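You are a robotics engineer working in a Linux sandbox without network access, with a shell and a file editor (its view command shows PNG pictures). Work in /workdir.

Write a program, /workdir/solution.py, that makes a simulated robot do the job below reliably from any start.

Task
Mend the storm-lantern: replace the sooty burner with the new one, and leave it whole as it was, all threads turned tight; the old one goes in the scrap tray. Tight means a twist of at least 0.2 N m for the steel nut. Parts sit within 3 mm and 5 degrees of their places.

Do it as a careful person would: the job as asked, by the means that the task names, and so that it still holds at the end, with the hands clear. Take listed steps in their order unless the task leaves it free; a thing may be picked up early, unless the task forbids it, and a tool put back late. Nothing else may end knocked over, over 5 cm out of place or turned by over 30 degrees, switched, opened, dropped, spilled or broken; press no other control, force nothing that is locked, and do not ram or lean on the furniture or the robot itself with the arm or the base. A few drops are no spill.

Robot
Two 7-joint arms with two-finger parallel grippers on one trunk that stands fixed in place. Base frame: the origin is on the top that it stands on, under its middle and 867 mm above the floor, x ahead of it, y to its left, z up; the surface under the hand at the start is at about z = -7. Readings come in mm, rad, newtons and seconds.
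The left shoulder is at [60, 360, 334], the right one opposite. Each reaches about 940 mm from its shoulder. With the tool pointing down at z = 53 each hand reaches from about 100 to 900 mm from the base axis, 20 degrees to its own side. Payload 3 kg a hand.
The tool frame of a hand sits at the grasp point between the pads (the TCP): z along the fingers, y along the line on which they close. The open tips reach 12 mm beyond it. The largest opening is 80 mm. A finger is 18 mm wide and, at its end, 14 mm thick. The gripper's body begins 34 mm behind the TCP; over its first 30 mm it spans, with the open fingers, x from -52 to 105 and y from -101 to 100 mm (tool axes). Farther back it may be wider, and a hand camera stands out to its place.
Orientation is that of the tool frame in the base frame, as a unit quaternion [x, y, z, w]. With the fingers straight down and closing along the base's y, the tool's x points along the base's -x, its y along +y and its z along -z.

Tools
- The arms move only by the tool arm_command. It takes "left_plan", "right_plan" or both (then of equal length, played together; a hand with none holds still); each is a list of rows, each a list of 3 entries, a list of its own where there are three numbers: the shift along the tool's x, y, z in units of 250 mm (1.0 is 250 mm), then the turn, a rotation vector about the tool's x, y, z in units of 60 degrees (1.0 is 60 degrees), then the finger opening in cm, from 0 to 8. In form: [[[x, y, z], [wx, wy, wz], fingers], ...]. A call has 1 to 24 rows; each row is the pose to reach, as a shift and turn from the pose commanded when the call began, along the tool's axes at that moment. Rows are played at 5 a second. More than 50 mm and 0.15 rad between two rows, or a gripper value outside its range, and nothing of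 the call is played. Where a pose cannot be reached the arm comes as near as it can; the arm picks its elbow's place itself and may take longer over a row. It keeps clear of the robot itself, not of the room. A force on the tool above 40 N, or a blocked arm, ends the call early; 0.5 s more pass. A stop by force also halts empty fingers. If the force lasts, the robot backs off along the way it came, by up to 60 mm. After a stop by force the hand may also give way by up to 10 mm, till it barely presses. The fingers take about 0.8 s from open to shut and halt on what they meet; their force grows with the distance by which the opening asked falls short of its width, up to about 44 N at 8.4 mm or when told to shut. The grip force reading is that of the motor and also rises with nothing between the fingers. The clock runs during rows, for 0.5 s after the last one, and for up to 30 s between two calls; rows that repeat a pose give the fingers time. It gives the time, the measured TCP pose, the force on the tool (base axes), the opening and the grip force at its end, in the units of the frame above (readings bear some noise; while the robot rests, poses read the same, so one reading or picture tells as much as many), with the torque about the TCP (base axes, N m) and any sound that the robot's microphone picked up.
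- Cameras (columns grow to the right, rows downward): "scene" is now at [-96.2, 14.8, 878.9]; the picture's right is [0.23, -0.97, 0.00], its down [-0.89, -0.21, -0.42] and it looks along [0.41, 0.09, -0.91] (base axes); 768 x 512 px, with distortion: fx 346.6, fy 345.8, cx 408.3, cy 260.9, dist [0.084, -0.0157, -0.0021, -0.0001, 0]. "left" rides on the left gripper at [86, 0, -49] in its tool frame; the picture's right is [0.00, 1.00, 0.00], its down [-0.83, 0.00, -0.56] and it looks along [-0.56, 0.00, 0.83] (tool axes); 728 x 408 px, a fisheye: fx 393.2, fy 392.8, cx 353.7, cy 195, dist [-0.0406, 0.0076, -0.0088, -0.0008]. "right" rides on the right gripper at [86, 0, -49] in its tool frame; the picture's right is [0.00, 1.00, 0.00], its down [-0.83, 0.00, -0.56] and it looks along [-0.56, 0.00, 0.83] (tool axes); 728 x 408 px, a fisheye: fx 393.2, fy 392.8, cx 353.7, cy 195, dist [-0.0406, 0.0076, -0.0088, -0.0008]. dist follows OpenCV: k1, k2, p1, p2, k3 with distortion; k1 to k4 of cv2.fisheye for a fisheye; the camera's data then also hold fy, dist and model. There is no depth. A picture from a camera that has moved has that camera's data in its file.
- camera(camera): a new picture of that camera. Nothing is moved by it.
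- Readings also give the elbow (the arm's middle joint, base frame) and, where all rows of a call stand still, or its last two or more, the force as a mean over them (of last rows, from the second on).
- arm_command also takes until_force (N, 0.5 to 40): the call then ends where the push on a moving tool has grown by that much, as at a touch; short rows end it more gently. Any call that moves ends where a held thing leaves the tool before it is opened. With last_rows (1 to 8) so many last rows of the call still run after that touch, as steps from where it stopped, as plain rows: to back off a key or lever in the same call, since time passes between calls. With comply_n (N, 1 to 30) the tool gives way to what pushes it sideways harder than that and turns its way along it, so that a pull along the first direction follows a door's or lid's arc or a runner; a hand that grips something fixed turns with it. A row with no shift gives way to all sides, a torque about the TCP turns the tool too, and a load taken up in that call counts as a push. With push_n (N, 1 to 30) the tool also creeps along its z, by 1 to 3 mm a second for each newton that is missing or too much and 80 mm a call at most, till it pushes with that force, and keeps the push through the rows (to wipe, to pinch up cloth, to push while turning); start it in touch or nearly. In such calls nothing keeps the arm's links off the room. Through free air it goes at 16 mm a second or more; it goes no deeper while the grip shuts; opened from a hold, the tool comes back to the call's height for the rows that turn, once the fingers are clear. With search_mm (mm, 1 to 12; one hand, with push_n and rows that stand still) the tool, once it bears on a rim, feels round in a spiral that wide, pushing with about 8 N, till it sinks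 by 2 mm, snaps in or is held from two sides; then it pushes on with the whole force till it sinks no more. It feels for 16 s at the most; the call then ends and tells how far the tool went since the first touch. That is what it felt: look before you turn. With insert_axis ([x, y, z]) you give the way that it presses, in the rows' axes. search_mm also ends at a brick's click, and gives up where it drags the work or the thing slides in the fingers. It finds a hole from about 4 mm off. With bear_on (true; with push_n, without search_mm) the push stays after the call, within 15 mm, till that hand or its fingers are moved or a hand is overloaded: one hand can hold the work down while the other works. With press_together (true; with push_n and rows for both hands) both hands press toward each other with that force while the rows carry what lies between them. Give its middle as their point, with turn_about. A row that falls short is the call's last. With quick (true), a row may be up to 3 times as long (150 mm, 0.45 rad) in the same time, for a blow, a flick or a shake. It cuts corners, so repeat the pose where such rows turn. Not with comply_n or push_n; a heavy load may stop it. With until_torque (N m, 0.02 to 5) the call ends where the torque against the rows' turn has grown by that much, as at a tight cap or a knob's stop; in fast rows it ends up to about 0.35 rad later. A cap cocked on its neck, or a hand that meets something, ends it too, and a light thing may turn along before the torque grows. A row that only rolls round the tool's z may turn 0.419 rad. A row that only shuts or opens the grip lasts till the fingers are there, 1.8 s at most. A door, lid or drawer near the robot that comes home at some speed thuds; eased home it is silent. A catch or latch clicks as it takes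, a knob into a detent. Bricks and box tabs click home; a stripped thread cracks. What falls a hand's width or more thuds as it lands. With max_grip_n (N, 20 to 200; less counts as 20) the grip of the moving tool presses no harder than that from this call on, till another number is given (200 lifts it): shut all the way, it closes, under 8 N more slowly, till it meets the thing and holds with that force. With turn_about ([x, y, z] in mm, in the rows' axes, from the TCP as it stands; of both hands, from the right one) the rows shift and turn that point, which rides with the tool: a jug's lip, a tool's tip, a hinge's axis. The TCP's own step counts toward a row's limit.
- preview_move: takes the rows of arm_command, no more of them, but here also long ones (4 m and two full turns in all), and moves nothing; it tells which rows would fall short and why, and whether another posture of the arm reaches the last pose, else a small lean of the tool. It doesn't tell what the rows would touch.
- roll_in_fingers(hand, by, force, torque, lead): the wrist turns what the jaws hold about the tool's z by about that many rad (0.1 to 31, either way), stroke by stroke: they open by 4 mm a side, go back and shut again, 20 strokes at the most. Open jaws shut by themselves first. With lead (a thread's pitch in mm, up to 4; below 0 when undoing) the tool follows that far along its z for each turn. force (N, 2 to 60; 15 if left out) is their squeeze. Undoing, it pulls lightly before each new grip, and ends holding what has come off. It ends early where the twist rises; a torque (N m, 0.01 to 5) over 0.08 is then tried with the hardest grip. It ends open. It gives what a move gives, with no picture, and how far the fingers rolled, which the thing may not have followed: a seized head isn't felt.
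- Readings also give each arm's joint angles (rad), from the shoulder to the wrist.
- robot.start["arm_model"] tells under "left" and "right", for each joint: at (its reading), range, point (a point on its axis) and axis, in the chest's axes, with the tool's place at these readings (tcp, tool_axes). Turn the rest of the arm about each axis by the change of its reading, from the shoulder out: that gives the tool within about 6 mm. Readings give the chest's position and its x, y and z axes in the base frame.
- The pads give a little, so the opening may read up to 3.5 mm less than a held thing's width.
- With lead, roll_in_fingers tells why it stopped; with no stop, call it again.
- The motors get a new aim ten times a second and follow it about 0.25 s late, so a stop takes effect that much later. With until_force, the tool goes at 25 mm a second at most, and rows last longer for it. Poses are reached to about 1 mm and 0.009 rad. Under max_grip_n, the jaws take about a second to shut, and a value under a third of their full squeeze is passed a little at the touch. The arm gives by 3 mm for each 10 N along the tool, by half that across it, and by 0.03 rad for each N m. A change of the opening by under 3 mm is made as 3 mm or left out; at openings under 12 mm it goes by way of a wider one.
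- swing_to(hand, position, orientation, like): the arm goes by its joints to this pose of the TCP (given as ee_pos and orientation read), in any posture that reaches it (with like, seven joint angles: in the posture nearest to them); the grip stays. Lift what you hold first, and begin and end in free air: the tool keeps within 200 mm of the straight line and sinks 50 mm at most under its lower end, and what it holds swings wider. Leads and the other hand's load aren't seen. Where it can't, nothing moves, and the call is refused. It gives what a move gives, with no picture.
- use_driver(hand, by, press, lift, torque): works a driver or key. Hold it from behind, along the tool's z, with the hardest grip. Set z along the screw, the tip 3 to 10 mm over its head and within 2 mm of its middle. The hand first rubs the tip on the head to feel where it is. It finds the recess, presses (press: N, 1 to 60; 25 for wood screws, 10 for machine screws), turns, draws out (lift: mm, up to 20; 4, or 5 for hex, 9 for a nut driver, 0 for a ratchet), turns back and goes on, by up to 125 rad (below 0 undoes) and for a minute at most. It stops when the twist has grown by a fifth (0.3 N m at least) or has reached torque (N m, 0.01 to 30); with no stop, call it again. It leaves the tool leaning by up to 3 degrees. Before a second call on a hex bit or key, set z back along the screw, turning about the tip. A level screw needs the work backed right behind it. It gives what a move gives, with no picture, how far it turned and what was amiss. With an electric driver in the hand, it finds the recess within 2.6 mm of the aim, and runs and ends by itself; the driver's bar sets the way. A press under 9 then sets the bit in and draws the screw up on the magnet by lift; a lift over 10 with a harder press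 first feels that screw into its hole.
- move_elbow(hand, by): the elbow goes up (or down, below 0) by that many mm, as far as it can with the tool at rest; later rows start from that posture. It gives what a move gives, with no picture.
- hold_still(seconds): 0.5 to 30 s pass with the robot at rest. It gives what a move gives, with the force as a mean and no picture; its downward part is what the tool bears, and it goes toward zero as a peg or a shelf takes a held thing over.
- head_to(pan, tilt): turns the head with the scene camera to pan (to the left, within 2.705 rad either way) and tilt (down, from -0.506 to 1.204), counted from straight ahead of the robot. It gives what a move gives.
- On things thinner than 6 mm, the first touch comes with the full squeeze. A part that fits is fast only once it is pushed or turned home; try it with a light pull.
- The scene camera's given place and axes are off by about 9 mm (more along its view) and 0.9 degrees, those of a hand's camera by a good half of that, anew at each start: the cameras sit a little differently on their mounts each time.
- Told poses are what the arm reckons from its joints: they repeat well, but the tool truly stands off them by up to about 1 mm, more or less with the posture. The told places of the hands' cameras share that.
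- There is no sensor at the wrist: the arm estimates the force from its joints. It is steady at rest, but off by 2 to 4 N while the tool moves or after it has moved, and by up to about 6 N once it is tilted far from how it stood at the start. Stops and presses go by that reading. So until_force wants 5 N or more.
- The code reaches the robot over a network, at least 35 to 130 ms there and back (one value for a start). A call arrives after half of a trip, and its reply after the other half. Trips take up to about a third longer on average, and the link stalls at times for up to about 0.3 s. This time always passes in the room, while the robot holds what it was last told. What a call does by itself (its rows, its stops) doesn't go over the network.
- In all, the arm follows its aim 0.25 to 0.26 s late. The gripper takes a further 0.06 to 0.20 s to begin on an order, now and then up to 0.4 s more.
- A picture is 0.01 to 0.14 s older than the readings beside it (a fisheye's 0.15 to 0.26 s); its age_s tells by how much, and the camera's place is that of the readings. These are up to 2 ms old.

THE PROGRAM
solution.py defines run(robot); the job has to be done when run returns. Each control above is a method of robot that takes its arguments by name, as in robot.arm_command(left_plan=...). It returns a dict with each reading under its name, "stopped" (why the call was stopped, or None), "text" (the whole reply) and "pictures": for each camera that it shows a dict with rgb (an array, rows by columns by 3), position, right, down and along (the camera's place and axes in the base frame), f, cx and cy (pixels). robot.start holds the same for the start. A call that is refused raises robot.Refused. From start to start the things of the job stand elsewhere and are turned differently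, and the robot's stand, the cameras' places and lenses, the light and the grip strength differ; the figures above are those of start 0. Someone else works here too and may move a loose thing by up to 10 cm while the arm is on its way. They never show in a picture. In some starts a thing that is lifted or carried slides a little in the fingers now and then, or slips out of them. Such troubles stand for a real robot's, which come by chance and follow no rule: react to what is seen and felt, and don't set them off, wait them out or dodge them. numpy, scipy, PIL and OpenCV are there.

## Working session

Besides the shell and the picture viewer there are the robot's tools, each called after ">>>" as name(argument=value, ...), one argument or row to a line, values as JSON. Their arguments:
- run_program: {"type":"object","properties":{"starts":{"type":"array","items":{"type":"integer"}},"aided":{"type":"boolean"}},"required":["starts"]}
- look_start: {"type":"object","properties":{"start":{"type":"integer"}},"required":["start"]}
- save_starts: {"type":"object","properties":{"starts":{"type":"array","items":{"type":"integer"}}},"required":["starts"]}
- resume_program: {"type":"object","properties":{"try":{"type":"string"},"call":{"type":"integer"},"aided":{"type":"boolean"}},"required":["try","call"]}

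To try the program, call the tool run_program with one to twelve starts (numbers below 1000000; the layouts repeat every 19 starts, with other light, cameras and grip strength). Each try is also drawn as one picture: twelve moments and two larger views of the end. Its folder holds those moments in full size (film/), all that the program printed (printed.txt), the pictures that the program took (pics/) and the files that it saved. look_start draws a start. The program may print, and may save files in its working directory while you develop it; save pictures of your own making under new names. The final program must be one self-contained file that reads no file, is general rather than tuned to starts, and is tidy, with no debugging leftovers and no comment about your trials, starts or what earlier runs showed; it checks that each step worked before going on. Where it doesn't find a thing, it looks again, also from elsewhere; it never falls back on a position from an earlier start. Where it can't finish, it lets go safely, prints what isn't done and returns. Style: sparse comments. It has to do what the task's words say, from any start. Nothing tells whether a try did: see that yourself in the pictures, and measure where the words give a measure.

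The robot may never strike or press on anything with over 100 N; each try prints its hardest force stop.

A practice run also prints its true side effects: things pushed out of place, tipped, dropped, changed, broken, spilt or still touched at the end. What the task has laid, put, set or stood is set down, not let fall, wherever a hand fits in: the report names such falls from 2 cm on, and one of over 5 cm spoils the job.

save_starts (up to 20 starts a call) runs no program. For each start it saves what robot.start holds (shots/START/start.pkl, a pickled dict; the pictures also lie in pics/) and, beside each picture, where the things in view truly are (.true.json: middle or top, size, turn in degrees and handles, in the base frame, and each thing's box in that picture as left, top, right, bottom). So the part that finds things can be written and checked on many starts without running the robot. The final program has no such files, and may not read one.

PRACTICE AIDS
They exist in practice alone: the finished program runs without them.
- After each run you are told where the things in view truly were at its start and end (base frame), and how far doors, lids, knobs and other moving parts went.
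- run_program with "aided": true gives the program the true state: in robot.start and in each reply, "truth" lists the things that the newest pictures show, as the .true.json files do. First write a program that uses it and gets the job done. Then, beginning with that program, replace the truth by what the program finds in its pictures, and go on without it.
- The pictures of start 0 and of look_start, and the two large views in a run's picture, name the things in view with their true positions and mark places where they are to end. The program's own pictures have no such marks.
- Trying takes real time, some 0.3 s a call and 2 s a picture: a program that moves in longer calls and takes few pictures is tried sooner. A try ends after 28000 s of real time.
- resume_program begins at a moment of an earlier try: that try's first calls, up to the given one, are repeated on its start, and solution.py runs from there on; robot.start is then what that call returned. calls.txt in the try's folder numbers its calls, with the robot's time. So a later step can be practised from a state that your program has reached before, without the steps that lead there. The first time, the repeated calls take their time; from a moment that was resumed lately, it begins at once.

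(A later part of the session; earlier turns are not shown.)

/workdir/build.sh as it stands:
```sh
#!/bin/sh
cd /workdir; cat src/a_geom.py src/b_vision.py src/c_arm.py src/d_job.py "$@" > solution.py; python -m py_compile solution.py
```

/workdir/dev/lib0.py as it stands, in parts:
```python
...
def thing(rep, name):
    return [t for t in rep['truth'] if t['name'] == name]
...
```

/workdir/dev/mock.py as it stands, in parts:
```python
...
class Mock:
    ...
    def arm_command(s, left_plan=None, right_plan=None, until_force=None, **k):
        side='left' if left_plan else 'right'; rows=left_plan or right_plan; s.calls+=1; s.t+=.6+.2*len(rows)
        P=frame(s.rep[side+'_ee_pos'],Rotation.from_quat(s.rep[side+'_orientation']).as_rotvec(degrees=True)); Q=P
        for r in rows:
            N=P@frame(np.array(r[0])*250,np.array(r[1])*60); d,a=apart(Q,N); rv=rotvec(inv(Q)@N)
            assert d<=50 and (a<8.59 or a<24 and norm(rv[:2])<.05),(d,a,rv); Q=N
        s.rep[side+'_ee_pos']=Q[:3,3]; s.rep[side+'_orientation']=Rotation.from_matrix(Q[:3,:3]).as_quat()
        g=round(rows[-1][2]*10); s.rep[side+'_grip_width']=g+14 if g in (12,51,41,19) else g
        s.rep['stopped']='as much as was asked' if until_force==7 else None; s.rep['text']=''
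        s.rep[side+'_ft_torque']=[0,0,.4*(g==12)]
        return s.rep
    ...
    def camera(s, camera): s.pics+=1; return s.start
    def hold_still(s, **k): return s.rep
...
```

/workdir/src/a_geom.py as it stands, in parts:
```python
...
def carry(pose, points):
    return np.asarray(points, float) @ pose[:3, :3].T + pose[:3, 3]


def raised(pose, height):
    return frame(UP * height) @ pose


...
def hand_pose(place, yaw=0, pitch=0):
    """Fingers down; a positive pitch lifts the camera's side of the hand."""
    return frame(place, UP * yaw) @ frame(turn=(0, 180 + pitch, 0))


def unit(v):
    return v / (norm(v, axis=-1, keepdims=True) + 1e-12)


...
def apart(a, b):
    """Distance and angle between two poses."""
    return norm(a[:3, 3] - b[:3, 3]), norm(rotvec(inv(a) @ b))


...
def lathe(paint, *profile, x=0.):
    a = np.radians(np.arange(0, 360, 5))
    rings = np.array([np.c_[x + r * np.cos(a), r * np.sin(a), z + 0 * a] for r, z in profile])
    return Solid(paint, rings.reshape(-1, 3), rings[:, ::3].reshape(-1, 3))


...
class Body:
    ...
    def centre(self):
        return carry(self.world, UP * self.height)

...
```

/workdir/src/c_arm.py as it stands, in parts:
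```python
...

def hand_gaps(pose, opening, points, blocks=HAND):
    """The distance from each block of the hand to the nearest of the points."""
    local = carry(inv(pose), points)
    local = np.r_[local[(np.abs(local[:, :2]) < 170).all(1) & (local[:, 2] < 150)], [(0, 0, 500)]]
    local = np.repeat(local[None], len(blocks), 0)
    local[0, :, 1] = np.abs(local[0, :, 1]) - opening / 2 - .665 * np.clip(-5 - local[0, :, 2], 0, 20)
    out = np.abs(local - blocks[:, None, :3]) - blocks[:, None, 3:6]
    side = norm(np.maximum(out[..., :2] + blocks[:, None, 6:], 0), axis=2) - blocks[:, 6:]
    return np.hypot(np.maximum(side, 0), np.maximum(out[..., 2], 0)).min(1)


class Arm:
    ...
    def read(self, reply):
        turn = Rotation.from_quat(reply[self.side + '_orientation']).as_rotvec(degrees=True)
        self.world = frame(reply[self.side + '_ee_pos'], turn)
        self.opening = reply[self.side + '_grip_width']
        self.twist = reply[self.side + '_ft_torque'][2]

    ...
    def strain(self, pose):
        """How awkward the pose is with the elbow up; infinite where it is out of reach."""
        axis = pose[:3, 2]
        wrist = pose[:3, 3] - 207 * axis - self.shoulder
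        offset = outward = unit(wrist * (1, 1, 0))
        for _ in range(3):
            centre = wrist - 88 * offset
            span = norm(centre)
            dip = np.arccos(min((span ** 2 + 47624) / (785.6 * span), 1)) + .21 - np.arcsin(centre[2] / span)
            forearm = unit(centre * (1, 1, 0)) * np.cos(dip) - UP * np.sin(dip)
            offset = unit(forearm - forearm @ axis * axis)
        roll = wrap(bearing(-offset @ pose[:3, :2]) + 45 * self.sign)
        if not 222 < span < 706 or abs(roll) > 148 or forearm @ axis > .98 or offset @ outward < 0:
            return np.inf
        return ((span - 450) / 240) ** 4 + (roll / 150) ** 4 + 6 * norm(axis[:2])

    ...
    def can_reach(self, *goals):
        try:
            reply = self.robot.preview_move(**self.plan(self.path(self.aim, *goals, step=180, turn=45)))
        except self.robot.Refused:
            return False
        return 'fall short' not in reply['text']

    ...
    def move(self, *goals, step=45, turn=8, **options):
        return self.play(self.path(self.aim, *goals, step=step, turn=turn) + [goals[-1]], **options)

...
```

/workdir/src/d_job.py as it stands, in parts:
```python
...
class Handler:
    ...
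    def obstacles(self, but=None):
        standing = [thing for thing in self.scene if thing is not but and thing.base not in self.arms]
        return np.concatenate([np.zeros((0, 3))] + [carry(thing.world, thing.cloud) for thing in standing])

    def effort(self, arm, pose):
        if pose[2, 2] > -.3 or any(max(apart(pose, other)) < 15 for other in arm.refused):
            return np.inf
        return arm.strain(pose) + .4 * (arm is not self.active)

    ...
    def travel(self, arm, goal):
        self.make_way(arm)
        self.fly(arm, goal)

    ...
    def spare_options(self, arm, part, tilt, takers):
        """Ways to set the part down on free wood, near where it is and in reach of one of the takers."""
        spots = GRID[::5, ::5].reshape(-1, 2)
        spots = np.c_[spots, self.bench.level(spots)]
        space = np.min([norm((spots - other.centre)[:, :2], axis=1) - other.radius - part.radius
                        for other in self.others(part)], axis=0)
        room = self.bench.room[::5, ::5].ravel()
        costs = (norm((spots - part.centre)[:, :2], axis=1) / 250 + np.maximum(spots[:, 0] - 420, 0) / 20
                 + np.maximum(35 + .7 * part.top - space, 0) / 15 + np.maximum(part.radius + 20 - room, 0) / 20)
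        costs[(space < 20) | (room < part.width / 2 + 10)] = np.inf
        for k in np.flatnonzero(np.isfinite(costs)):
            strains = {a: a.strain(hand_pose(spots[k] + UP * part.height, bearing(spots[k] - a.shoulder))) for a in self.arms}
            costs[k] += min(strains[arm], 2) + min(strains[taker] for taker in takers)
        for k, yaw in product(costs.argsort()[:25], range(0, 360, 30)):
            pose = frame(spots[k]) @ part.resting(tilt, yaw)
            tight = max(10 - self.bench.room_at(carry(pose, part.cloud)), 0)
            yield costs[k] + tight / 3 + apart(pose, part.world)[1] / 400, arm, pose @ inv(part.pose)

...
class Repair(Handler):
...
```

```bash
cd /workdir && python - <<'E'
s=open('dev/mock.py').read()
s=s.replace("        s.rep[side+'_ee_pos']=Q[:3,3];","        if until_force==7 and abs(P[2,3]-Q[2,3]-30)<.1: Q=raised(Q,16)\n        s.rep[side+'_ee_pos']=Q[:3,3];")
open('dev/mock.py','w').write(s)
s=open('src/d_job.py').read()
s=s.replace("costs[(space < 20) | (room","costs[(spots[:, 0] < 200) | (space < 20) | (room")
open('src/d_job.py','w').write(s)
E
(python dev/mock.py 0 1 2 3 4 5 6 7 8 9 > v/m1.txt 2>&1 & python dev/mock.py 10 11 12 13 14 15 16 17 18 > v/m2.txt 2>&1; wait); cat v/m1.txt v/m2.txt | cut -c1-520
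```

```text
0 cpu 34 robot 950 calls 510 pics 97 l+:nut[231  88]x8 l-:nut[420  20] r+:nut[253 196]x10 r-:nut[400 160] r+:hood[242 142] r-:hood[ 400 -680] r+:chim[242 142] r-:chim[ 420 -180] r+:soot[242 142] r-:soot[ 216 -103] p51 t51 l+:new [333 411] p20 l-:new [380 280] p20 r+:new [380 280] r-:new [242 142] r+:chim[ 420 -180] r-:chim[242 142] r+:hood[ 400 -680] r-:hood[242 142] r+:nut[420  20] r-:nut[231  88] r+:nut[231  88]x11 r+:nut[400 160] r-:nut[253 196] r+:nut[253 196]x12 r+:nut[231  88]
1 cpu 33 robot 884 calls 457 pics 88 l+:nut[237 -84]x8 l-:nut[ 420 -100] l+:nut[259  24]x8 l-:nut[420  60] l+:hood[248 -30] l-:hood[400 680] l+:chim[248 -30] l-:chim[420 300] l+:soot[248 -30] l-:soot[ 240 -207] r+:new [302 185] r-:new [248 -30] r+:chim[420 300] r-:chim[248 -30] l+:hood[400 680] l-:hood[248 -30] l+:nut[ 420 -100] l-:nut[237 -84] l+:nut[237 -84]x9 l+:nut[420  60] l-:nut[259  24] l+:nut[259  24]x10 l+:nut[237 -84]
2 cpu 32 robot 894 calls 466 pics 91 l+:nut[ 199 -208]x8 l-:nut[ 420 -140] l+:nut[ 269 -124]x8 l-:nut[400  20] l+:hood[ 234 -166] l-:hood[400 680] l+:chim[ 234 -166] l-:chim[420 180] l+:soot[ 234 -166] l-:soot[ 276 -361] l+:new [218  16] p10 l-:new [280 -20] p10 l+:new [280 -20] l-:new [ 234 -166] l+:chim[420 180] l-:chim[ 234 -166] l+:hood[400 680] l-:hood[ 234 -166] l+:nut[ 420 -140] l-:nut[ 199 -208] l+:nut[ 199 -208]x9 l+:nut[400  20] l-:nut[ 269 -124] l+:nut[ 269 -124]x10 l+:nut[ 199 -208]
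3 cpu 35 robot 922 calls 485 pics 92 l+:nut[259  53]x8 l-:nut[420 -20] l+:nut[287 159]x8 l-:nut[420  60] r+:hood[273 106] r-:hood[ 400 -680] r+:chim[273 106] r-:chim[420 260] r+:soot[273 106] r-:soot[ 300 -155] p51 t51 r+:new [243 342] r-:new [273 106] r+:chim[420 260] r-:chim[273 106] r+:hood[ 400 -680] r-:hood[273 106] r+:nut[420 -20] r-:nut[259  53] r+:nut[259  53]x11 r+:nut[420  60] r-:nut[287 159] r+:nut[287 159]x12 r+:nut[259  53]
4 cpu 25 robot 846 calls 446 pics 88 r+:nut[234 136]x8 r-:nut[400 100] r+:nut[214 244]x8 r-:nut[380 200] r+:hood[224 190] r-:hood[420 -60] r+:chim[224 190] r-:chim[ 420 -280] r+:soot[224 190] r-:soot[204   6] p51 t51 r+:new [189 366] r-:new [224 190] r+:chim[ 420 -280] r-:chim[224 190] r+:hood[420 -60] r-:hood[224 190] r+:nut[400 100] r-:nut[234 136] r+:nut[234 136]x9 r+:nut[380 200] r-:nut[214 244] r+:nut[214 244]x10 r+:nut[234 136]
5 cpu 34 robot 880 calls 455 pics 88 l+:nut[236 -18]x8 l-:nut[420 -60] l+:nut[280  82]x8 l-:nut[420  60] l+:hood[258  32] l-:hood[400 680] l+:chim[258  32] l-:chim[420 220] l+:soot[258  32] l-:soot[ 296 -145] r+:new [182 175] r-:new [258  32] r+:chim[420 220] r-:chim[258  32] l+:hood[400 680] l-:hood[258  32] l+:nut[420 -60] l-:nut[236 -18] l+:nut[236 -18]x9 l+:nut[420  60] l-:nut[280  82] l+:nut[280  82]x10 l+:nut[236 -18]
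6 cpu 33 robot 891 calls 459 pics 88 l+:nut[ 291 -135]x8 l-:nut[420  60] l+:nut[293 -25]x8 l-:nut[420 -40] l+:hood[292 -80] l-:hood[400 680] l+:chim[292 -80] l-:chim[420 280] l+:soot[292 -80] l-:soot[ 363 -280] r+:new [214 108] r-:new [292 -80] r+:chim[420 280] r-:chim[292 -80] l+:hood[400 680] l-:hood[292 -80] l+:nut[420  60] l-:nut[ 291 -135] l+:nut[ 291 -135]x9 l+:nut[420 -40] l-:nut[293 -25] l+:nut[293 -25]x10 l+:nut[ 291 -135]
7 cpu 29 robot 907 calls 496 pics 95 l+:nut[ 245 -234]x9 l-:nut[ 400 -120] l+:nut[ 205 -132]x9 l-:nut[360  -0] l+:hood[ 225 -183] l-:hood[400 680] l+:chim[ 225 -183] l-:chim[420 140] l+:soot[ 225 -183] l-:soot[ 275 -343] l+:new [169 -20] p10 l-:new [260 -20] p10 l+:new [260 -20] l-:new [ 225 -183] l+:chim[420 140] l-:chim[ 225 -183] l+:hood[400 680] l-:hood[ 225 -183] l+:nut[ 400 -120] l-:nut[ 245 -234] l+:nut[ 245 -234]x10 l+:nut[360   0] l-:nut[ 205 -132] l+:nut[ 205 -132]x11 l+:nut[ 245 -234]
8 cpu 34 robot 874 calls 452 pics 88 r+:nut[275 -17]x8 r-:nut[420   0] r+:nut[277  93]x8 r-:nut[420 140] r+:hood[276  38] r-:hood[ 400 -680] r+:chim[276  38] r-:chim[320 260] l+:soot[276  38] l-:soot[ 331 -131] r+:new [171 290] r-:new [276  38] r+:chim[320 260] r-:chim[276  38] r+:hood[ 400 -680] r-:hood[276  38] r+:nut[420  -0] r-:nut[275 -17] r+:nut[275 -17]x9 r+:nut[420 140] r-:nut[277  93] r+:nut[277  93]x10 r+:nut[275 -17]
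9 cpu 32 robot 899 calls 495 pics 95 l+:nut[ 242 -184]x9 l-:nut[ 400 -100] l+:nut[196 -84]x9 l-:nut[380  20] l+:hood[ 219 -134] l-:hood[400 680] l+:chim[ 219 -134] l-:chim[420 180] l+:soot[ 219 -134] l-:soot[ 311 -290] l+:new [150  46] p10 l-:new [ 420 -200] p10 l+:new [ 420 -200] l-:new [ 219 -134] l+:chim[420 180] l-:chim[ 219 -134] l+:hood[400 680] l-:hood[ 219 -134] l+:nut[ 400 -100] l-:nut[ 242 -184] l+:nut[ 242 -184]x10 l+:nut[380  20] l-:nut[196 -84] l+:nut[196 -84]x11 l+:nut[ 242 -184]
10 cpu 34 robot 919 calls 490 pics 95 l+:nut[ 245 -173]x10 l-:nut[ 420 -100] l+:nut[231 -63]x8 l-:nut[400  40] l+:hood[ 238 -118] l-:hood[400 680] l+:chim[ 238 -118] l-:chim[420 200] l+:soot[ 238 -118] l-:soot[ 282 -346] r+:new [189  36] p10 r-:new [360 -40] p10 l+:new [360 -40] l-:new [ 238 -118] l+:chim[420 200] l-:chim[ 238 -118] l+:hood[400 680] l-:hood[ 238 -118] l+:nut[ 420 -100] l-:nut[ 245 -173] l+:nut[ 245 -173]x11 l+:nut[400  40] l-:nut[231 -63] l+:nut[231 -63]x10 l+:nut[ 245 -173]
11 cpu 46 robot 905 calls 483 pics 97 l+:nut[270   1]x8 l-:nut[420  20] l+:nut[250 109]x8 l-:nut[ 220 -180] l+:hood[260  55] l-:hood[400 680] l+:chim[260  55] l-:chim[420 180] l+:soot[260  55] l-:soot[309 -89] r+:new [363 316] p-1 t121 r-:new [242 260] p30 t90 r+:new [242 260] t90 r-:new [241 260] p39 t51 r+:new [241 260] p-1 t51 r-:new [240 260] p50 r+:new [240 260] r-:new [260  55] r+:chim[420 180] r-:chim[260  55] l+:hood[400 680] l-:hood[260  55] l+:nut[420  20] l-:nut[270   1] l+:nut[270   1]x9 l+:nut[ 220 -18
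12 cpu 41 robot 915 calls 491 pics 95 l+:nut[ 268 -141]x9 l-:nut[420 -60] l+:nut[206 -49]x9 l-:nut[400  40] l+:hood[237 -95] l-:hood[400 680] l+:chim[237 -95] l-:chim[420 200] l+:soot[237 -95] l-:soot[ 289 -254] r+:new [188  38] p10 r-:new [360 -20] p10 l+:new [360 -20] l-:new [237 -95] l+:chim[420 200] l-:chim[237 -95] l+:hood[400 680] l-:hood[237 -95] l+:nut[420 -60] l-:nut[ 268 -141] l+:nut[ 268 -141]x10 l+:nut[400  40] l-:nut[206 -49] l+:nut[206 -49]x11 l+:nut[ 268 -141]
13 cpu 33 robot 879 calls 455 pics 88 l+:nut[228 -57]x8 l-:nut[400 -80] l+:nut[224  53]x8 l-:nut[420  60] l+:hood[226  -2] l-:hood[400 680] l+:chim[226  -2] l-:chim[420 220] l+:soot[226  -2] l-:soot[ 270 -246] r+:new [170 165] r-:new [226  -2] r+:chim[420 220] r-:chim[226  -2] l+:hood[400 680] l-:hood[226  -2] l+:nut[400 -80] l-:nut[228 -57] l+:nut[228 -57]x9 l+:nut[420  60] l-:nut[224  53] l+:nut[224  53]x10 l+:nut[228 -57]
14 cpu 35 robot 943 calls 499 pics 95 l+:nut[ 251 -138]x10 l-:nut[ 420 -140] l+:nut[235 -30]x8 l-:nut[420  60] l+:hood[243 -84] l-:hood[400 680] l+:chim[243 -84] l-:chim[420 220] l+:soot[243 -84] l-:soot[ 256 -256] r+:new [266 148] r-:new [420 -40] l+:new [420 -40] l-:new [243 -84] l+:chim[420 220] l-:chim[243 -84] l+:hood[400 680] l-:hood[243 -84] l+:nut[ 420 -140] l-:nut[ 251 -138] l+:nut[ 251 -138]x11 l+:nut[420  60] l-:nut[235 -30] l+:nut[235 -30]x10 l+:nut[ 251 -138]
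15 cpu 30 robot 942 calls 503 pics 96 l+:nut[216  98]x8 l-:nut[420  20] r+:nut[244 204]x9 r-:nut[400 160] r+:hood[230 151] r-:hood[ 400 -680] r+:chim[230 151] r-:chim[200 360] r+:soot[230 151] r-:soot[ 281 -164] p51 t51 l+:new [364 362] p-21 t121 l-:new [421 -80] p49 t51 r+:new [431 -80] p51 t51 r-:new [230 151] r+:chim[200 360] r-:chim[230 151] r+:hood[ 400 -680] r-:hood[230 151] r+:nut[420  20] r-:nut[216  98] r+:nut[216  98]x11 r+:nut[400 160] r-:nut[244 204] r+:nut[244 204]x12 r+:nut[216  98]
16 cpu 44 robot 1445 calls 789 pics 128 r+:nut[287 317]x10 r-:nut[420 160] l+:nut[299 427] p30x15 l+:nut[299 427] p20x5 l+:nut[299 427] p30x4 l-:nut[420 660] p30 r+:hood[293 372] r-:hood[420 -40] r+:chim[293 372] r-:chim[ 420 -260] r+:soot[293 372] r-:soot[302 125] l+:new [438 532] p10 l-:new [420 260] p10 r+:new [420 260] r-:new [293 372] r+:chim[ 420 -260] r-:chim[293 372] r+:hood[420 -40] r-:hood[293 372] r+:nut[420 160] r-:nut[287 317] r+:nut[287 317]x11 l+:nut[420 660] p20 l-:nut[299 427] p20 l+:nut[299 427] p
17 cpu 35 robot 927 calls 498 pics 94 l+:nut[271 -44]x9 l-:nut[420 -40] l+:nut[229  58]x9 l-:nut[420  60] l+:hood[250   7] l-:hood[400 680] l+:chim[250   7] l-:chim[420 220] l+:soot[250   7] l-:soot[ 323 -217] r+:new [220 317] r-:new [250   7] r+:chim[420 220] r-:chim[250   7] l+:hood[400 680] l-:hood[250   7] l+:nut[420 -40] l-:nut[271 -44] l+:nut[271 -44]x11 l+:nut[420  60] l-:nut[229  58] l+:nut[229  58]x12 l+:nut[271 -44]
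18 cpu 32 robot 872 calls 459 pics 91 l+:nut[249  54]x8 l-:nut[420  20] r+:nut[249 164]x8 r-:nut[400 160] r+:hood[249 109] r-:hood[ 400 -680] r+:chim[249 109] r-:chim[ 420 -240] r+:soot[249 109] r-:soot[262 -90] p51 t51 r+:new [279 414] p-10 r-:new [200 320] p-10 r+:new [200 320] r-:new [249 109] r+:chim[ 420 -240] r-:chim[249 109] r+:hood[ 400 -680] r-:hood[249 109] r+:nut[420  20] r-:nut[249  54] r+:nut[249  54]x9 r+:nut[400 160] r-:nut[249 164] r+:nut[249 164]x10 r+:nut[249  54]
```

```bash
cd /workdir && python - <<'E'
s=open('src/c_arm.py').read()
s=s.replace('''            offset = unit(forearm - forearm @ axis * axis)
''','''            offset = unit(np.cross(axis, np.cross(forearm + outward, axis)))
''')
s=s.replace('''        if not 222 < span < 706 or abs(roll) > 148 or forearm @ axis > .98 or offset @ outward < 0:
''','''        if np.hypot(norm(centre[:2]), max(centre[2], 0)) < 232 or span > 706 or abs(roll) > 148:
''')
s=s.replace('''

def hand_gaps(''','''# The robot's two pedestals and its mast.
TRUNK = np.concatenate([lathe(None, *((r if z < 180 else wide, z) for z in range(0, 450, 25))).points[::4] + (x, y, 0)
                        for x, y, r, wide in ((60, 360, 75, 120), (60, -360, 75, 120), (0, 0, 50, 50))])


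def hand_gaps(''')
open('src/c_arm.py','w').write(s)
s=open('src/d_job.py').read()
s=s.replace("np.concatenate([np.zeros((0, 3))] + [carry(thing.world","np.concatenate([TRUNK] + [carry(thing.world")
s=s.replace("max(apart(pose, other)) < 15 for other","max(apart(pose, other)) < 25 for other")
s=s.replace('''axis=1) / 250 + np.maximum(spots[:, 0] - 420, 0) / 20
                 + np.maximum(35 + .7 * part.top - space, 0) / 15 + np.maximum(part.radius + 20 - room, 0) / 20)''','''axis=1) / 100 + np.maximum(spots[:, 0] - 420, 0) / 20
                 + np.maximum(25 + .7 * part.top - space, 0) / 20 + np.maximum(part.radius + 20 - room, 0) / 40)''')
s=s.replace("(space < 20)","(space < 10)")
open('src/d_job.py','w').write(s)
E
(python dev/mock.py 0 3 4 8 9 > v/m1.txt 2>&1 & python dev/mock.py 11 15 16 17 > v/m2.txt 2>&1; wait); cat v/m1.txt v/m2.txt | cut -c1-620; ./build.sh dev/hook.py
```

```text
Stopped: there is no room for the new burner. Not done: fit the new burner; fit the chimney; fit the hood; put a nut on; run that nut down; put a nut on; run that nut down; tighten a nut; tighten a nut
0 cpu 18 robot 451 calls 228 pics 49 l+:nut[231  88]x8 l-:nut[380  40] r+:nut[253 196]x10 r-:nut[380 160] r+:hood[242 142] r-:hood[ 420 -100] r+:chim[242 142] r-:chim[380 280] r+:soot[242 142] r-:soot[ 236 -107] p51 t51 l+:new [333 411] p20
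Stopped: it went wrong too often. Not done: fit the new burner; fit the chimney; fit the hood; put a nut on; run that nut down; put a nut on; run that nut down; tighten a nut; tighten a nut
3 cpu 83 robot 678 calls 362 pics 84 l+:nut[259  53]x8 l-:nut[220 -60] r+:nut[287 159]x10 r-:nut[400  80] r+:hood[273 106] r-:hood[420 240] r+:chim[273 106] r-:chim[420 -40] l+:soot[273 106] l-:soot[ 289 -154] r+:new [243 342] p-10 r-:new [260 300] p-10 r+:new [260 300] p-10 r-:new [260 300] p-10 r+:new [260 300] p-10 r-:new [260 300] p-10 r+:new [260 300] p-10 r-:new [260 300] p-10 r+:new [260 300] p-10 r-:new [260 300] p-10 r+:new [260 300] p-10 r-:new [260 300] p-10 r+:new [260 300] p-10 r-:new [260 300] p-10 r+:new [260 300] p-10 r-:new [260 300] p-10 r+:new [260 300] p-10 r-:new [260 300] p-10 r+:new [260 30
Stopped: no hand can get at the new burner. Not done: fit the new burner; fit the chimney; fit the hood; put a nut on; run that nut down; put a nut on; run that nut down; tighten a nut; tighten a nut
4 cpu 44 robot 863 calls 532 pics 83 r+:nut[234 136]x8 r-:nut[380 120] r+:nut[214 244] p-15x45 r-:nut[360 200] p-15 r+:hood[224 190] r-:hood[420 -20] r+:chim[224 190] r-:chim[360 340] r+:soot[224 190] r-:soot[214   3]
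8 cpu 55 robot 882 calls 473 pics 94 l+:nut[275 -17]x8 l-:nut[420 -20] l+:nut[277  93]x8 l-:nut[420 160] l+:hood[276  38] l-:hood[420 300] l+:chim[276  38] l-:chim[420  60] l+:soot[276  38] l-:soot[ 331 -131] r+:new [171 290] p40 r-:new [220 260] p40 r+:new [220 260] p-10 r-:new [240 240] p-10 r+:new [240 240] r-:new [276  38] r+:chim[420  60] r-:chim[276  38] r+:hood[420 300] r-:hood[276  38] r+:nut[420 -20] r-:nut[275 -17] r+:nut[275 -17]x9 r+:nut[420 160] r-:nut[277  93] r+:nut[277  93]x10 r+:nut[275 -17]
9 cpu 34 robot 852 calls 476 pics 92 l+:nut[ 242 -184]x9 l-:nut[ 380 -120] l+:nut[196 -84]x9 l-:nut[340  -0] l+:hood[ 219 -134] l-:hood[400 140] l+:chim[ 219 -134] l-:chim[240  20] l+:soot[ 219 -134] l-:soot[ 311 -290] l+:new [150  46] l-:new [ 219 -134] l+:chim[240  20] l-:chim[ 219 -134] l+:hood[400 140] l-:hood[ 219 -134] l+:nut[ 380 -120] l-:nut[ 242 -184] l+:nut[ 242 -184]x10 l+:nut[340   0] l-:nut[196 -84] l+:nut[196 -84]x11 l+:nut[ 242 -184]
11 cpu 51 robot 879 calls 470 pics 94 r+:nut[270   1]x8 r-:nut[420  20] r+:nut[250 109]x8 r-:nut[260 240] r+:hood[260  55] r-:hood[420 180] r+:chim[260  55] r-:chim[ 420 -260] r+:soot[260  55] r-:soot[309 -89] r+:new [363 316] p-21 t121 r-:new [299 321] p49 t51 r+:new [299 321] p-1 t51 r-:new [300 320] p50 r+:new [300 320] r-:new [260  55] r+:chim[ 420 -260] r-:chim[260  55] r+:hood[420 180] r-:hood[260  55] r+:nut[420  20] r-:nut[270   1] r+:nut[270   1]x9 r+:nut[260 240] r-:nut[250 109] r+:nut[250 109]x10 r+:nut[270   1]
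15 cpu 43 robot 976 calls 525 pics 100 r+:nut[216  98]x9 r-:nut[360  60] r+:nut[244 204]x9 r-:nut[380 160] r+:hood[230 151] r-:hood[420 -60] r+:chim[230 151] r-:chim[260  -0] r+:soot[230 151] r-:soot[ 281 -164] p51 t51 l+:new [364 362] p-21 t121 l-:new [399 299] p49 t51 l+:new [399 299] p-1 t51 l-:new [400 280] p50 r+:new [400 280] r-:new [230 151] r+:chim[260  -0] r-:chim[230 151] r+:hood[420 -60] r-:hood[230 151] r+:nut[360  60] r-:nut[216  98] r+:nut[216  98]x11 r+:nut[380 160] r-:nut[244 204] r+:nut[244 204]x12 r+:nut[216  98]
16 cpu 62 robot 1599 calls 929 pics 144 r+:nut[287 317]x10 r-:nut[420 200] l+:nut[299 427] p30x32 l-:nut[420 420] p30 r+:hood[293 372] r-:hood[400 -40] r+:chim[293 372] r-:chim[200 -40] r+:soot[293 372] r-:soot[302 125] l+:new [438 532] l-:new [420 300] r+:new [420 300] r-:new [293 372] r+:chim[200 -40] r-:chim[293 372] r+:hood[400 -40] r-:hood[293 372] r+:nut[420 200] r-:nut[287 317] r+:nut[287 317]x11 l+:nut[420 420] p20 l-:nut[299 427] p20 l+:nut[299 427] p30x35 r+:nut[287 317]
Stopped: it went wrong too often. Not done: fit the new burner; fit the chimney; fit the hood; put a nut on; run that nut down; put a nut on; run that nut down; tighten a nut; tighten a nut
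17 cpu 88 robot 675 calls 365 pics 84 l+:nut[271 -44]x9 l-:nut[400  -0] l+:nut[229  58]x9 l-:nut[380 100] l+:hood[250   7] l-:hood[420 240] l+:chim[250   7] l-:chim[ 420 -100] l+:soot[250   7] l-:soot[ 323 -217] r+:new [220 317] p-20 r-:new [220 280] p-20 r+:new [220 280] p-20 r-:new [220 280] p-20 r+:new [220 280] p-20 r-:new [220 280] p-20 r+:new [220 280] p-20 r-:new [220 280] p-20 r+:new [220 280] p-20 r-:new [220 280] p-20 r+:new [220 280] p-20 r-:new [220 280] p-20 r+:new [220 280] p-20 r-:new [220 280] p-20 r+:new [220 280] p-20 r-:new [220 280] p-20 r+:new [220 280] p-20 r-:new [220 280] p-20 r+:new [220 
```

```bash
cd /workdir && python - <<'E'
s=open('src/c_arm.py').read()
s=s.replace("< 232 or span","< 222 or span")
i=s.index("TRUNK = "); j=s.index("\n\n\ndef hand_gaps")
s=s[:i]+'''TRUNK = np.concatenate([lathe(None, *((r, z) for z in range(0, 450, 25))).points[::4] + (x, y, 0)
                        for x, y, r in ((60, 360, 68), (60, -360, 68), (0, 0, 40))])'''+s[j:]
open('src/c_arm.py','w').write(s)
s=open('src/d_job.py').read()
s=s.replace("costs[(spots[:, 0] < 200) |","costs[(spots[:, 0] < 200 + np.abs(spots[:, 1]) / 4) |")
s=s.replace("costs.argsort()[:25]","costs.argsort()[:150]")
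open('src/d_job.py','w').write(s)
E
cat > dev/e7.py <<'E'


def run(robot):
    job = Repair(robot); L, R = job.arms
    job.travel(L, hand_pose((420, 360, 350)))
    def ok(p): return L.can_reach(p)
    for az in (0, -60):
      for pitch in (0, 20, 30, 50, -15):
        for z in (30, 127, 185, 300):
            P = lambda r: hand_pose(L.shoulder * (1, 1, 0) + (r * np.cos(np.radians(az)), r * np.sin(np.radians(az)), z), az, pitch)
            out = []
            for lo, hi in ((60, 450), (950, 450)):
                a, b = lo, hi
                for _ in range(7):
                    m = (a + b) / 2
                    if ok(P(m)): b = m
                    else: a = m
                rs = [r for r in np.linspace(lo, hi, 200) if np.isfinite(L.strain(P(r)))]
                out.append((round(b), round(rs[0]) if rs else None))
            print(az, pitch, z, out)
    job.travel(R, hand_pose((420, 100, 350)))
    for x in (190, 200, 210, 220, 230, 240, 260):
        print(x, [int(R.can_reach(hand_pose((x, 340, 300), yaw), hand_pose((x, 340, 160), yaw), hand_pose((x, 340, 38), yaw))) for yaw in (-30, 0, 30, 60, 90, 135, 180)])
E
./build.sh dev/e7.py
```

```text
(no output)
```

>>> run_program(
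  starts=[1],
  aided=true,
)

```text
start 1: the program ran to its end; ended at 81 s after 618 calls; force stops 0; side effects: none; picture: runs/011_start1/film.png
truly, at the start (base frame, mm): red lantern tank middle [248.0, -30.0, 99.0], turned -102.0 degrees; new burner middle [302.0, 185.0, 29.0], turned -39.0 degrees; glass chimney middle [248.0, -30.0, 110.0], turned -102.0 degrees; red lantern hood middle [248.0, -30.0, 179.0], turned -102.0 degrees; steel nut middle [259.0, 24.0, 179.0], turned -102.0 degrees; steel nut middle [237.0, -84.0, 179.0], turned -102.0 degrees; sooty burner middle [248.0, -30.0, 68.0], turned -102.0 degrees; scrap top [240.0, -207.0, 10.0], turned -110.0 degrees; filter tap middle [615.0, -541.0, 185.0], turned to 0.0 degrees (shut 0.0, open 90.0); nut cracker lever middle [660.0, 17.0, 204.0], turned to -75.0 degrees (shut -75.0, open 4.0); soda maker head middle [746.0, -306.0, 323.0], turned to 80.0 degrees (shut 0.0, open 80.0); pressing cup middle [647.0, 287.0, 199.0], slid to 82.0 (shut 0.0, open 82.0); filter top middle [754.0, -526.0, 347.0], turned -84.0 degrees; mug middle [472.0, -463.0, 43.0], turned -64.0 degrees; soda bottle middle [569.0, -204.0, 97.0], turned -84.0 degrees; gas button middle [801.0, -300.0, 332.0], slid to -0.0 (shut 0.0, open 5.0)
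truly, at the end (base frame, mm): red lantern tank middle [248.0, -30.0, 99.0], turned -102.0 degrees; new burner middle [302.0, 185.0, 29.0], turned -39.0 degrees; glass chimney middle [248.0, -30.0, 110.0], turned -102.0 degrees; red lantern hood middle [248.0, -30.0, 179.0], turned -102.0 degrees; steel nut middle [259.0, 24.0, 179.0], turned -102.0 degrees; steel nut middle [237.0, -84.0, 179.0], turned -102.0 degrees; sooty burner middle [248.0, -30.0, 68.0], turned -102.0 degrees; scrap top [240.0, -207.0, 10.0], turned -110.0 degrees; nut cracker lever middle [660.0, 17.0, 204.0], turned to -75.0 degrees (shut -75.0, open 4.0); pressing cup middle [647.0, 287.0, 199.0], slid to 82.0 (shut 0.0, open 82.0); burner stand middle [282.0, 117.0, 14.0], turned -90.0 degrees; tumbler middle [601.0, 151.0, 40.0], turned -84.0 degrees; orange half middle [458.0, 289.0, 28.0], turned -84.0 degrees; orange half middle [389.0, 320.0, 28.0], turned -84.0 degrees; nut cracker middle [606.0, 11.0, 35.0], turned -84.0 degrees; round serving board middle [432.0, 324.0, 4.0], turned -84.0 degrees
truly, parts that move: filter tap turns from 0 (shut) to 90 (open) degrees: 0 at the start, 0 to 0 on the way, 0 at the end; nut cracker lever turns from -75 (shut) to 4 (open) degrees: -75 at the start, -75 to -75 on the way, -75 at the end; soda maker head turns from 0 (shut) to 80 (open) degrees: 80 at the start, 80 to 80 on the way, 80 at the end; pressing cup slides from 0 (shut) to 82 (open) mm: 82 at the start, 82 to 82 on the way, 82 at the end; gas button slides from 0 (shut) to 5 (open) mm: -0 at the start, -0 to -0 on the way, -0 at the end
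0 0 30 [(231, 311), (802, 787)]
0 0 127 [(264, 311), (809, 792)]
0 0 185 [(264, 303), (805, 789)]
0 0 300 [(188, 229), (786, 772)]
0 20 30 [(182, 234), (727, 711)]
0 20 127 [(197, 234), (731, 716)]
0 20 185 [(191, 221), (727, 714)]
0 20 300 [(121, 127), (708, 691)]
0 30 30 [(164, 195), (688, 674)]
0 30 127 [(161, 195), (692, 676)]
0 30 185 [(154, 183), (688, 674)]
0 30 300 [(90, 89), (669, 651)]
0 50 30 [(127, 121), (610, 596)]
0 50 127 [(112, 121), (618, 603)]
0 50 185 [(103, 115), (618, 601)]
0 50 300 [(78, 60), (598, 583)]
0 -15 30 [(261, 362), (848, 832)]
0 -15 127 [(298, 362), (856, 842)]
0 -15 185 [(313, 360), (856, 842)]
0 -15 300 [(246, 309), (845, 829)]
-60 0 30 [(234, 311), (802, 787)]
-60 0 127 [(258, 311), (809, 792)]
-60 0 185 [(246, 303), (805, 789)]
-60 0 300 [(185, 229), (786, 772)]
-60 20 30 [(185, 234), (727, 711)]
-60 20 127 [(179, 234), (731, 716)]
-60 20 185 [(170, 221), (727, 714)]
-60 20 300 [(121, 127), (708, 691)]
-60 30 30 [(167, 195), (688, 674)]
-60 30 127 [(139, 195), (692, 676)]
-60 30 185 [(148, 183), (688, 674)]
-60 30 300 [(94, 89), (669, 651)]
-60 50 30 [(130, 121), (610, 596)]
-60 50 127 [(112, 121), (618, 603)]
-60 50 185 [(100, 115), (618, 601)]
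-60 50 300 [(78, 60), (598, 583)]
-60 -15 30 [(264, 362), (848, 832)]
-60 -15 127 [(301, 362), (856, 842)]
-60 -15 185 [(307, 360), (856, 842)]
-60 -15 300 [(249, 309), (845, 829)]
190 [0, 0, 0, 0, 0, 0, 0]
200 [0, 0, 0, 0, 0, 0, 0]
210 [0, 0, 0, 0, 0, 0, 0]
220 [0, 0, 0, 0, 0, 0, 0]
230 [0, 0, 0, 0, 0, 0, 0]
240 [0, 0, 0, 0, 0, 1, 1]
260 [0, 0, 1, 1, 0, 1, 1]
```

```bash
cd /workdir && cat dev/e4.py | head -50; for s in 4 16; do echo == $s; grep -v '^ *$' runs/008_start$s/printed.txt | cut -c1-170 | head -32; done
```

```text
import pickle, time
np.set_printoptions(precision=2, suppress=True, linewidth=200)
UP = np.array([0, 0, 1.]); FLIP = np.diag([-1., 1, -1, 1]); LOG = []
def wrap(a, span=360): return (a + span / 2) % span - span / 2
def rotvec(T): return Rot.from_matrix(T[:3, :3]).as_rotvec(degrees=True)
def swing(a, b):
    n = np.cross(a, b)
    return unit(n) * np.degrees(np.arctan2(np.linalg.norm(n), np.dot(a, b)))
def hand_pose(p, yaw, pitch=0): return frame(p, UP * yaw) @ FLIP @ frame(turn=(0, pitch, 0))
def bearing(v): return np.degrees(np.arctan2(v[1], v[0]))
class Arm:
    def __init__(s, robot, side):
        s.r, s.side, s.sign = robot, side, 1 if side == 'left' else -1
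        s.sh = np.array([60, 360 * s.sign, 334.]); s.take(robot.start); s.aim = s.T; s.g = 80
    def take(s, rep):
        s.rep = rep; s.T = frame(rep[s.side + '_ee_pos']); s.T[:3, :3] = Rot.from_quat(rep[s.side + '_orientation']).as_matrix()
        s.width = rep[s.side + '_grip_width']; return rep
    def split(s, T):
        lean = swing(-UP, T[:3, 2]); d = T[:3, 3] - s.sh
        yaw = bearing(-(frame(turn=-lean) @ T)[:3, 0]); mid = bearing(d) - 45 * s.sign
        return np.array([np.hypot(*d[:2]), bearing(d), T[2, 3], lean[0], lean[1], mid + wrap(yaw - mid)])
    def join(s, x):
        a = np.radians(x[1])
        return frame((s.sh[0] + x[0] * np.cos(a), s.sh[1] + x[0] * np.sin(a), x[2]), (x[3], x[4], 0)) @ hand_pose((0, 0, 0), x[5])
    def leg(s, A, B, step=45, turn=8):
        a, b = s.split(A), s.split(B); n = 1
        while True:
            P = [s.join(a + (b - a) * i / n) for i in range(n + 1)]
            D = [inv(p) @ q for p, q in zip(P, P[1:])]
            k = max(max(np.linalg.norm(d[:3, 3]) / step, np.linalg.norm(rotvec(d)) / turn) for d in D)
            if k <= 1: return P[1:]
            n = int(np.ceil(n * k))
    def rows(s, P): return [[((inv(s.aim) @ p)[:3, 3] / 250).tolist(), (rotvec(inv(s.aim) @ p) / 60).tolist(), s.g / 10] for p in P]
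    def go(s, *W, step=45, **kw):
        P = []; A = s.aim
        for B in W: P += s.leg(A, B, step); A = B
        while P:
            ch, P = P[:24], P[24:]
            rep = s.take(s.r.arm_command(**{s.side + '_plan': s.rows(ch)}, **kw))
            x = [l for l in rep['text'].split('\n') if not l.startswith(('clock','left_','right_','chest','head ','left joints','right joints'))]
            if rep['stopped'] or 'out of reach' in rep['text']:
                print('SHORT', x, s.T[:3, 3]); s.aim = s.T; return False
            s.aim = ch[-1]
        print(s.side, rep['clock'], s.T[:3, 3], 'q', rep[s.side + '_joint angles'], 'el', rep[s.side + '_elbow'], rep[s.side + '_wrist_force'], x)
        return True
    def pre(s, *W):
        P = []; A = s.aim
        for B in W: P += s.leg(A, B, 150, 45); A = B
        t = time.time(); r = s.r.preview_move(**{s.side + '_plan': s.rows(P)})
        return '%d rows %.1fs ' % (len(P), time.time() - t) + r['text'][:230]
== 4
right 2.4 [ 344.  -230.   391.2] q [0.422, -0.391, -0.103, 2.295, 0.154, 1.799, 0.328] el [23.1, -386.0, 656.9] [0.0, 0.8, -1.2] []
left 5.1 [344.  230.  390.3] q [-0.106, -0.417, 0.36, 2.288, 0.25, 1.834, 0.168] el [6.0, 325.2, 653.8] [-2.3, -0.6, 0.2] []
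left 7.5 [344.1 520.3 390. ] q [-0.382, -0.358, 0.007, 2.271, -0.206, 1.784, -0.367] el [29.0, 347.1, 659.0] [-2.7, -1.1, -0.8] []
left 9.3 [329.6 589.8 429.8] q [-0.429, -0.674, -0.215, 2.431, -0.134, 1.37, -0.574] el [-69.0, 320.0, 631.1] [-0.5, -0.3, -2.4] []
(330, 590, 430) 90 0 8 rows 0.4s right hand would fall short: row 6, 7, 8 (row 6: the arm would meet the other arm; short by 95.0 mm and 0.209 rad; no clear posture reach
(330, 590, 430) 0 0 8 rows 0.4s right hand would fall short: row 6, 7, 8 (row 6: the arm would meet the other arm; short by 107.0 mm and 0.087 rad; no clear posture reach
(330, 590, 430) 90 -20 8 rows 0.5s right hand would fall short: row 6, 7, 8 (row 6: the arm would meet the other arm; short by 98.0 mm and 0.227 rad; no clear posture rea
(330, 590, 430) 90 -40 8 rows 0.5s right hand would fall short: row 6, 7, 8 (row 6: the arm would meet the other arm; short by 95.0 mm and 0.244 rad; no clear posture rea
left 11.5 [420.1 419.3 480.7] q [-0.295, -0.614, 0.098, 2.272, 0.054, 1.478, -0.222] el [-47.9, 319.0, 640.0] [-1.5, 0.2, -1.0] []
(420, 420, 480) 90 0 8 rows 0.8s right hand would fall short: row 6, 7, 8 (row 6: the arm would meet the other arm; short by 77.0 mm and 0.157 rad; no clear posture reach
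(420, 420, 480) 0 0 8 rows 0.4s right hand would fall short: row 6, 7, 8 (row 6: the arm would meet the other arm; short by 93.0 mm and 0.07 rad; no clear posture reaches
(420, 420, 480) 90 -20 8 rows 0.4s right hand would fall short: row 6, 7, 8 (row 6: the arm would meet the other arm; short by 83.0 mm and 0.192 rad; no clear posture rea
(420, 420, 480) 90 -40 8 rows 0.4s right hand would fall short: row 6, 7, 8 (row 6: the arm would meet the other arm; short by 83.0 mm and 0.192 rad; no clear posture rea
left 15.5 [101.2 719.9 429.5] q [-0.663, -0.791, -0.59, 2.395, -0.408, 1.454, -1.054] el [-107.1, 288.0, 605.0] [-1.6, -0.3, -0.3] []
(100, 720, 430) 90 0 8 rows 0.4s right hand would fall short: row 6, 7, 8 (row 6: the arm would meet the other arm; short by 118.0 mm and 0.244 rad; no clear posture reac
(100, 720, 430) 0 0 8 rows 0.5s right hand would fall short: row 6, 7, 8 (row 6: the arm would meet the other arm; short by 125.0 mm and 0.087 rad; no clear posture reach
(100, 720, 430) 90 -20 8 rows 0.5s right hand would fall short: row 6, 7, 8 (row 6: the arm would meet the other arm; short by 116.0 mm and 0.262 rad; no clear posture re
(100, 720, 430) 90 -40 8 rows 0.5s right hand would fall short: row 6, 7, 8 (row 6: the arm would meet the other arm; short by 112.0 mm and 0.279 rad; no clear posture re
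== 16
right 2.8 [ 343.2 -229.9  390.1] q [0.447, -0.4, -0.122, 2.304, 0.15, 1.789, 0.335] el [21.0, -390.0, 657.1] [-0.2, -0.9, -0.1] []
left 4.5 [343.7 230.  390.6] q [0.014, -0.403, 0.255, 2.29, 0.227, 1.826, 0.213] el [9.0, 340.0, 656.1] [1.3, 2.5, 1.3] []
left 7.5 [344.3 519.6 389.9] q [-0.234, -0.36, -0.12, 2.267, -0.234, 1.798, -0.318] el [24.2, 362.2, 658.8] [1.1, 1.3, 0.1] []
left 9.4 [330.6 589.6 430.1] q [-0.295, -0.691, -0.316, 2.424, -0.201, 1.386, -0.504] el [-83.0, 343.1, 626.9] [0.0, 0.8, -0.3] []
(330, 590, 430) 90 0 9 rows 0.4s right hand would fall short: row 5, 6, 7, 8, 9 (row 5: the arm is stretched; short by 27.0 mm and 0.052 rad; no clear posture reaches the
(330, 590, 430) 0 0 9 rows 0.4s right hand would fall short: row 5, 6, 7, 8, 9 (row 5: the arm is stretched; short by 26.0 mm and 0.017 rad; no clear posture reaches the 
(330, 590, 430) 90 -20 9 rows 0.4s right hand would fall short: row 6, 7, 8, 9 (row 6: the arm is stretched; short by 66.0 mm and 0.122 rad; no clear posture reaches the 
(330, 590, 430) 90 -40 9 rows 0.4s right hand would fall short: row 7, 8, 9 (row 7: the arm is stretched; short by 112.0 mm and 0.244 rad; no clear posture reaches the la
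left 11.9 [419.7 420.5 480.2] q [-0.143, -0.609, -0.017, 2.272, -0.01, 1.478, -0.155] el [-52.1, 345.0, 640.0] [1.1, 0.6, 0.2] []
(420, 420, 480) 90 0 9 rows 0.7s right hand would fall short: row 5, 6, 7, 8, 9 (row 5: the arm is stretched; short by 27.0 mm and 0.052 rad; no clear posture reaches the
(420, 420, 480) 0 0 9 rows 0.4s right hand would fall short: row 5, 6, 7, 8, 9 (row 5: the arm is stretched; short by 26.0 mm and 0.017 rad; no clear posture reaches the 
(420, 420, 480) 90 -20 9 rows 0.4s right hand would fall short: row 6, 7, 8, 9 (row 6: the arm is stretched; short by 66.0 mm and 0.122 rad; no clear posture reaches the 
(420, 420, 480) 90 -40 9 rows 0.4s right hand would fall short: row 7, 8, 9 (row 7: the arm is stretched; short by 112.0 mm and 0.244 rad; no clear posture reaches the la
left 15.1 [ 99.6 721.1 430.6] q [-0.546, -0.848, -0.663, 2.381, -0.48, 1.497, -0.986] el [-131.9, 303.0, 591.8] [0.9, 2.0, 0.4] []
(100, 720, 430) 90 0 9 rows 0.4s right hand would fall short: row 5, 6, 7, 8, 9 (row 5: the arm is stretched; short by 27.0 mm and 0.052 rad; no clear posture reaches the
(100, 720, 430) 0 0 9 rows 0.4s right hand would fall short: row 5, 6, 7, 8, 9 (row 5: the arm is stretched; short by 26.0 mm and 0.017 rad; no clear posture reaches the 
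(100, 720, 430) 90 -20 9 rows 0.4s right hand would fall short: row 6, 7, 8, 9 (row 6: the arm is stretched; short by 66.0 mm and 0.122 rad; no clear posture reaches the 
(100, 720, 430) 90 -40 9 rows 0.4s right hand would fall short: row 7, 8, 9 (row 7: the arm is stretched; short by 112.0 mm and 0.244 rad; no clear posture reaches the la
```

```bash
cd /workdir && cat > dev/e7.py <<'E'


def run(robot):
    job = Repair(robot); L, R = job.arms
    job.travel(R, hand_pose((380, 60, 350)))
    for park in ((230, 710, 430), (330, 740, 430), (450, 660, 470), (520, 560, 480), (300, 850, 430)):
        L.move(hand_pose(park, 20))
        print(park, robot.hold_still(seconds=.5)['left_elbow'])
        for xy, z in (((214, 244), 186), ((200, 260), 186), ((287, 317), 188), ((293, 372), 80), ((243, 342), 36)):
            print('  ', xy, [int(R.can_reach(hand_pose((*xy, 300), yaw), hand_pose((*xy, 220), yaw), hand_pose((*xy, z), yaw))) for yaw in (-20, 25, 70, 115, 160, 205, 250)])
    L.move(L.rest)
    for pan in (1.2, -1.2):
        robot.head_to(pan=pan, tilt=.7); robot.camera(camera='scene')
E
./build.sh dev/e7.py
```

```text
(no output)
```

>>> run_program(
  starts=[4],
  aided=true,
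)

```text
start 4: the program ran to its end; ended at 45 s after 194 calls; force stops 0; side effects: none; picture: runs/012_start4/film.png
truly, at the start (base frame, mm): red lantern tank middle [224.0, 190.0, 98.0], turned -79.0 degrees; new burner middle [189.0, 366.0, 28.0], turned -163.0 degrees; glass chimney middle [224.0, 190.0, 109.0], turned -79.0 degrees; red lantern hood middle [224.0, 190.0, 178.0], turned -79.0 degrees; steel nut middle [213.0, 244.0, 178.0], turned -79.0 degrees; steel nut middle [235.0, 136.0, 178.0], turned -79.0 degrees; sooty burner middle [224.0, 190.0, 67.0], turned -79.0 degrees; scrap top [214.0, 3.0, 9.0], turned -108.0 degrees; soda maker head middle [722.0, -142.0, 322.0], turned to 80.0 degrees (shut 0.0, open 80.0); nut cracker lever middle [659.0, 186.0, 202.0], turned to -75.0 degrees (shut -75.0, open 4.0); soda bottle middle [553.0, -28.0, 96.0], turned -88.0 degrees; gas button middle [777.0, -140.0, 330.0], slid to -0.0 (shut 0.0, open 5.0); pressing cup middle [666.0, 456.0, 198.0], slid to 82.0 (shut 0.0, open 82.0); pecan middle [565.0, 42.0, 6.0], turned -8.0 degrees; soda maker middle [714.0, -143.0, 161.0], turned -88.0 degrees; pecan middle [563.0, 97.0, 6.0], turned -8.0 degrees
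truly, at the end (base frame, mm): red lantern tank middle [224.0, 190.0, 98.0], turned -79.0 degrees; new burner middle [189.0, 366.0, 28.0], turned -163.0 degrees; glass chimney middle [224.0, 190.0, 109.0], turned -79.0 degrees; red lantern hood middle [224.0, 190.0, 178.0], turned -79.0 degrees; steel nut middle [213.0, 244.0, 178.0], turned -79.0 degrees; steel nut middle [235.0, 136.0, 178.0], turned -79.0 degrees; sooty burner middle [224.0, 190.0, 67.0], turned -79.0 degrees; scrap top [214.0, 3.0, 9.0], turned -108.0 degrees; soda bottle middle [553.0, -28.0, 96.0], turned -88.0 degrees; nut cracker lever middle [659.0, 186.0, 202.0], turned to -75.0 degrees (shut -75.0, open 4.0); scrap tray middle [214.0, 3.0, 16.0], turned -108.0 degrees; lantern work board middle [230.0, 113.0, 0.0], turned -88.0 degrees; pecan middle [565.0, 42.0, 6.0], turned -8.0 degrees; pecan middle [563.0, 97.0, 6.0], turned -8.0 degrees; soda maker head middle [722.0, -142.0, 322.0], turned to 80.0 degrees (shut 0.0, open 80.0); coffee caddy middle [333.0, 685.0, 38.0], turned -88.0 degrees
truly, parts that move: soda maker head turns from 0 (shut) to 80 (open) degrees: 80 at the start, 80 to 80 on the way, 80 at the end; nut cracker lever turns from -75 (shut) to 4 (open) degrees: -75 at the start, -75 to -75 on the way, -75 at the end; gas button slides from 0 (shut) to 5 (open) mm: -0 at the start, -0 to -0 on the way, -0 at the end; pressing cup slides from 0 (shut) to 82 (open) mm: 82 at the start, 82 to 82 on the way, 82 at the end
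(230, 710, 430) [-46.0, 316.0, 639.7]
   (214, 244) [0, 0, 0, 0, 0, 0, 0]
   (200, 260) [0, 0, 0, 0, 0, 0, 0]
   (287, 317) [1, 1, 1, 1, 1, 0, 0]
   (293, 372) [0, 0, 0, 0, 0, 0, 0]
   (243, 342) [0, 0, 0, 0, 0, 0, 0]
(330, 740, 430) [24.1, 370.0, 658.0]
   (214, 244) [0, 0, 0, 0, 0, 0, 0]
   (200, 260) [0, 0, 0, 0, 0, 0, 0]
   (287, 317) [1, 1, 1, 1, 1, 0, 0]
   (293, 372) [0, 0, 0, 0, 0, 0, 0]
   (243, 342) [0, 0, 0, 0, 0, 0, 0]
(450, 660, 470) [62.0, 377.9, 660.1]
   (214, 244) [0, 0, 0, 0, 1, 0, 0]
   (200, 260) [0, 0, 0, 0, 0, 0, 0]
   (287, 317) [1, 1, 1, 1, 1, 0, 0]
   (293, 372) [0, 0, 0, 1, 1, 0, 0]
   (243, 342) [0, 0, 0, 0, 0, 0, 0]
(520, 560, 480) [78.0, 371.9, 660.1]
   (214, 244) [0, 1, 0, 1, 1, 0, 0]
   (200, 260) [0, 0, 0, 0, 0, 0, 0]
   (287, 317) [1, 1, 1, 1, 1, 0, 0]
   (293, 372) [1, 1, 1, 1, 1, 0, 0]
   (243, 342) [0, 0, 0, 0, 0, 0, 0]
(300, 850, 430) [82.0, 421.7, 654.1]
   (214, 244) [0, 0, 0, 0, 0, 0, 0]
   (200, 260) [0, 0, 0, 0, 0, 0, 0]
   (287, 317) [1, 1, 1, 1, 1, 0, 0]
   (293, 372) [0, 0, 0, 0, 0, 0, 0]
   (243, 342) [0, 0, 0, 0, 0, 0, 0]
```

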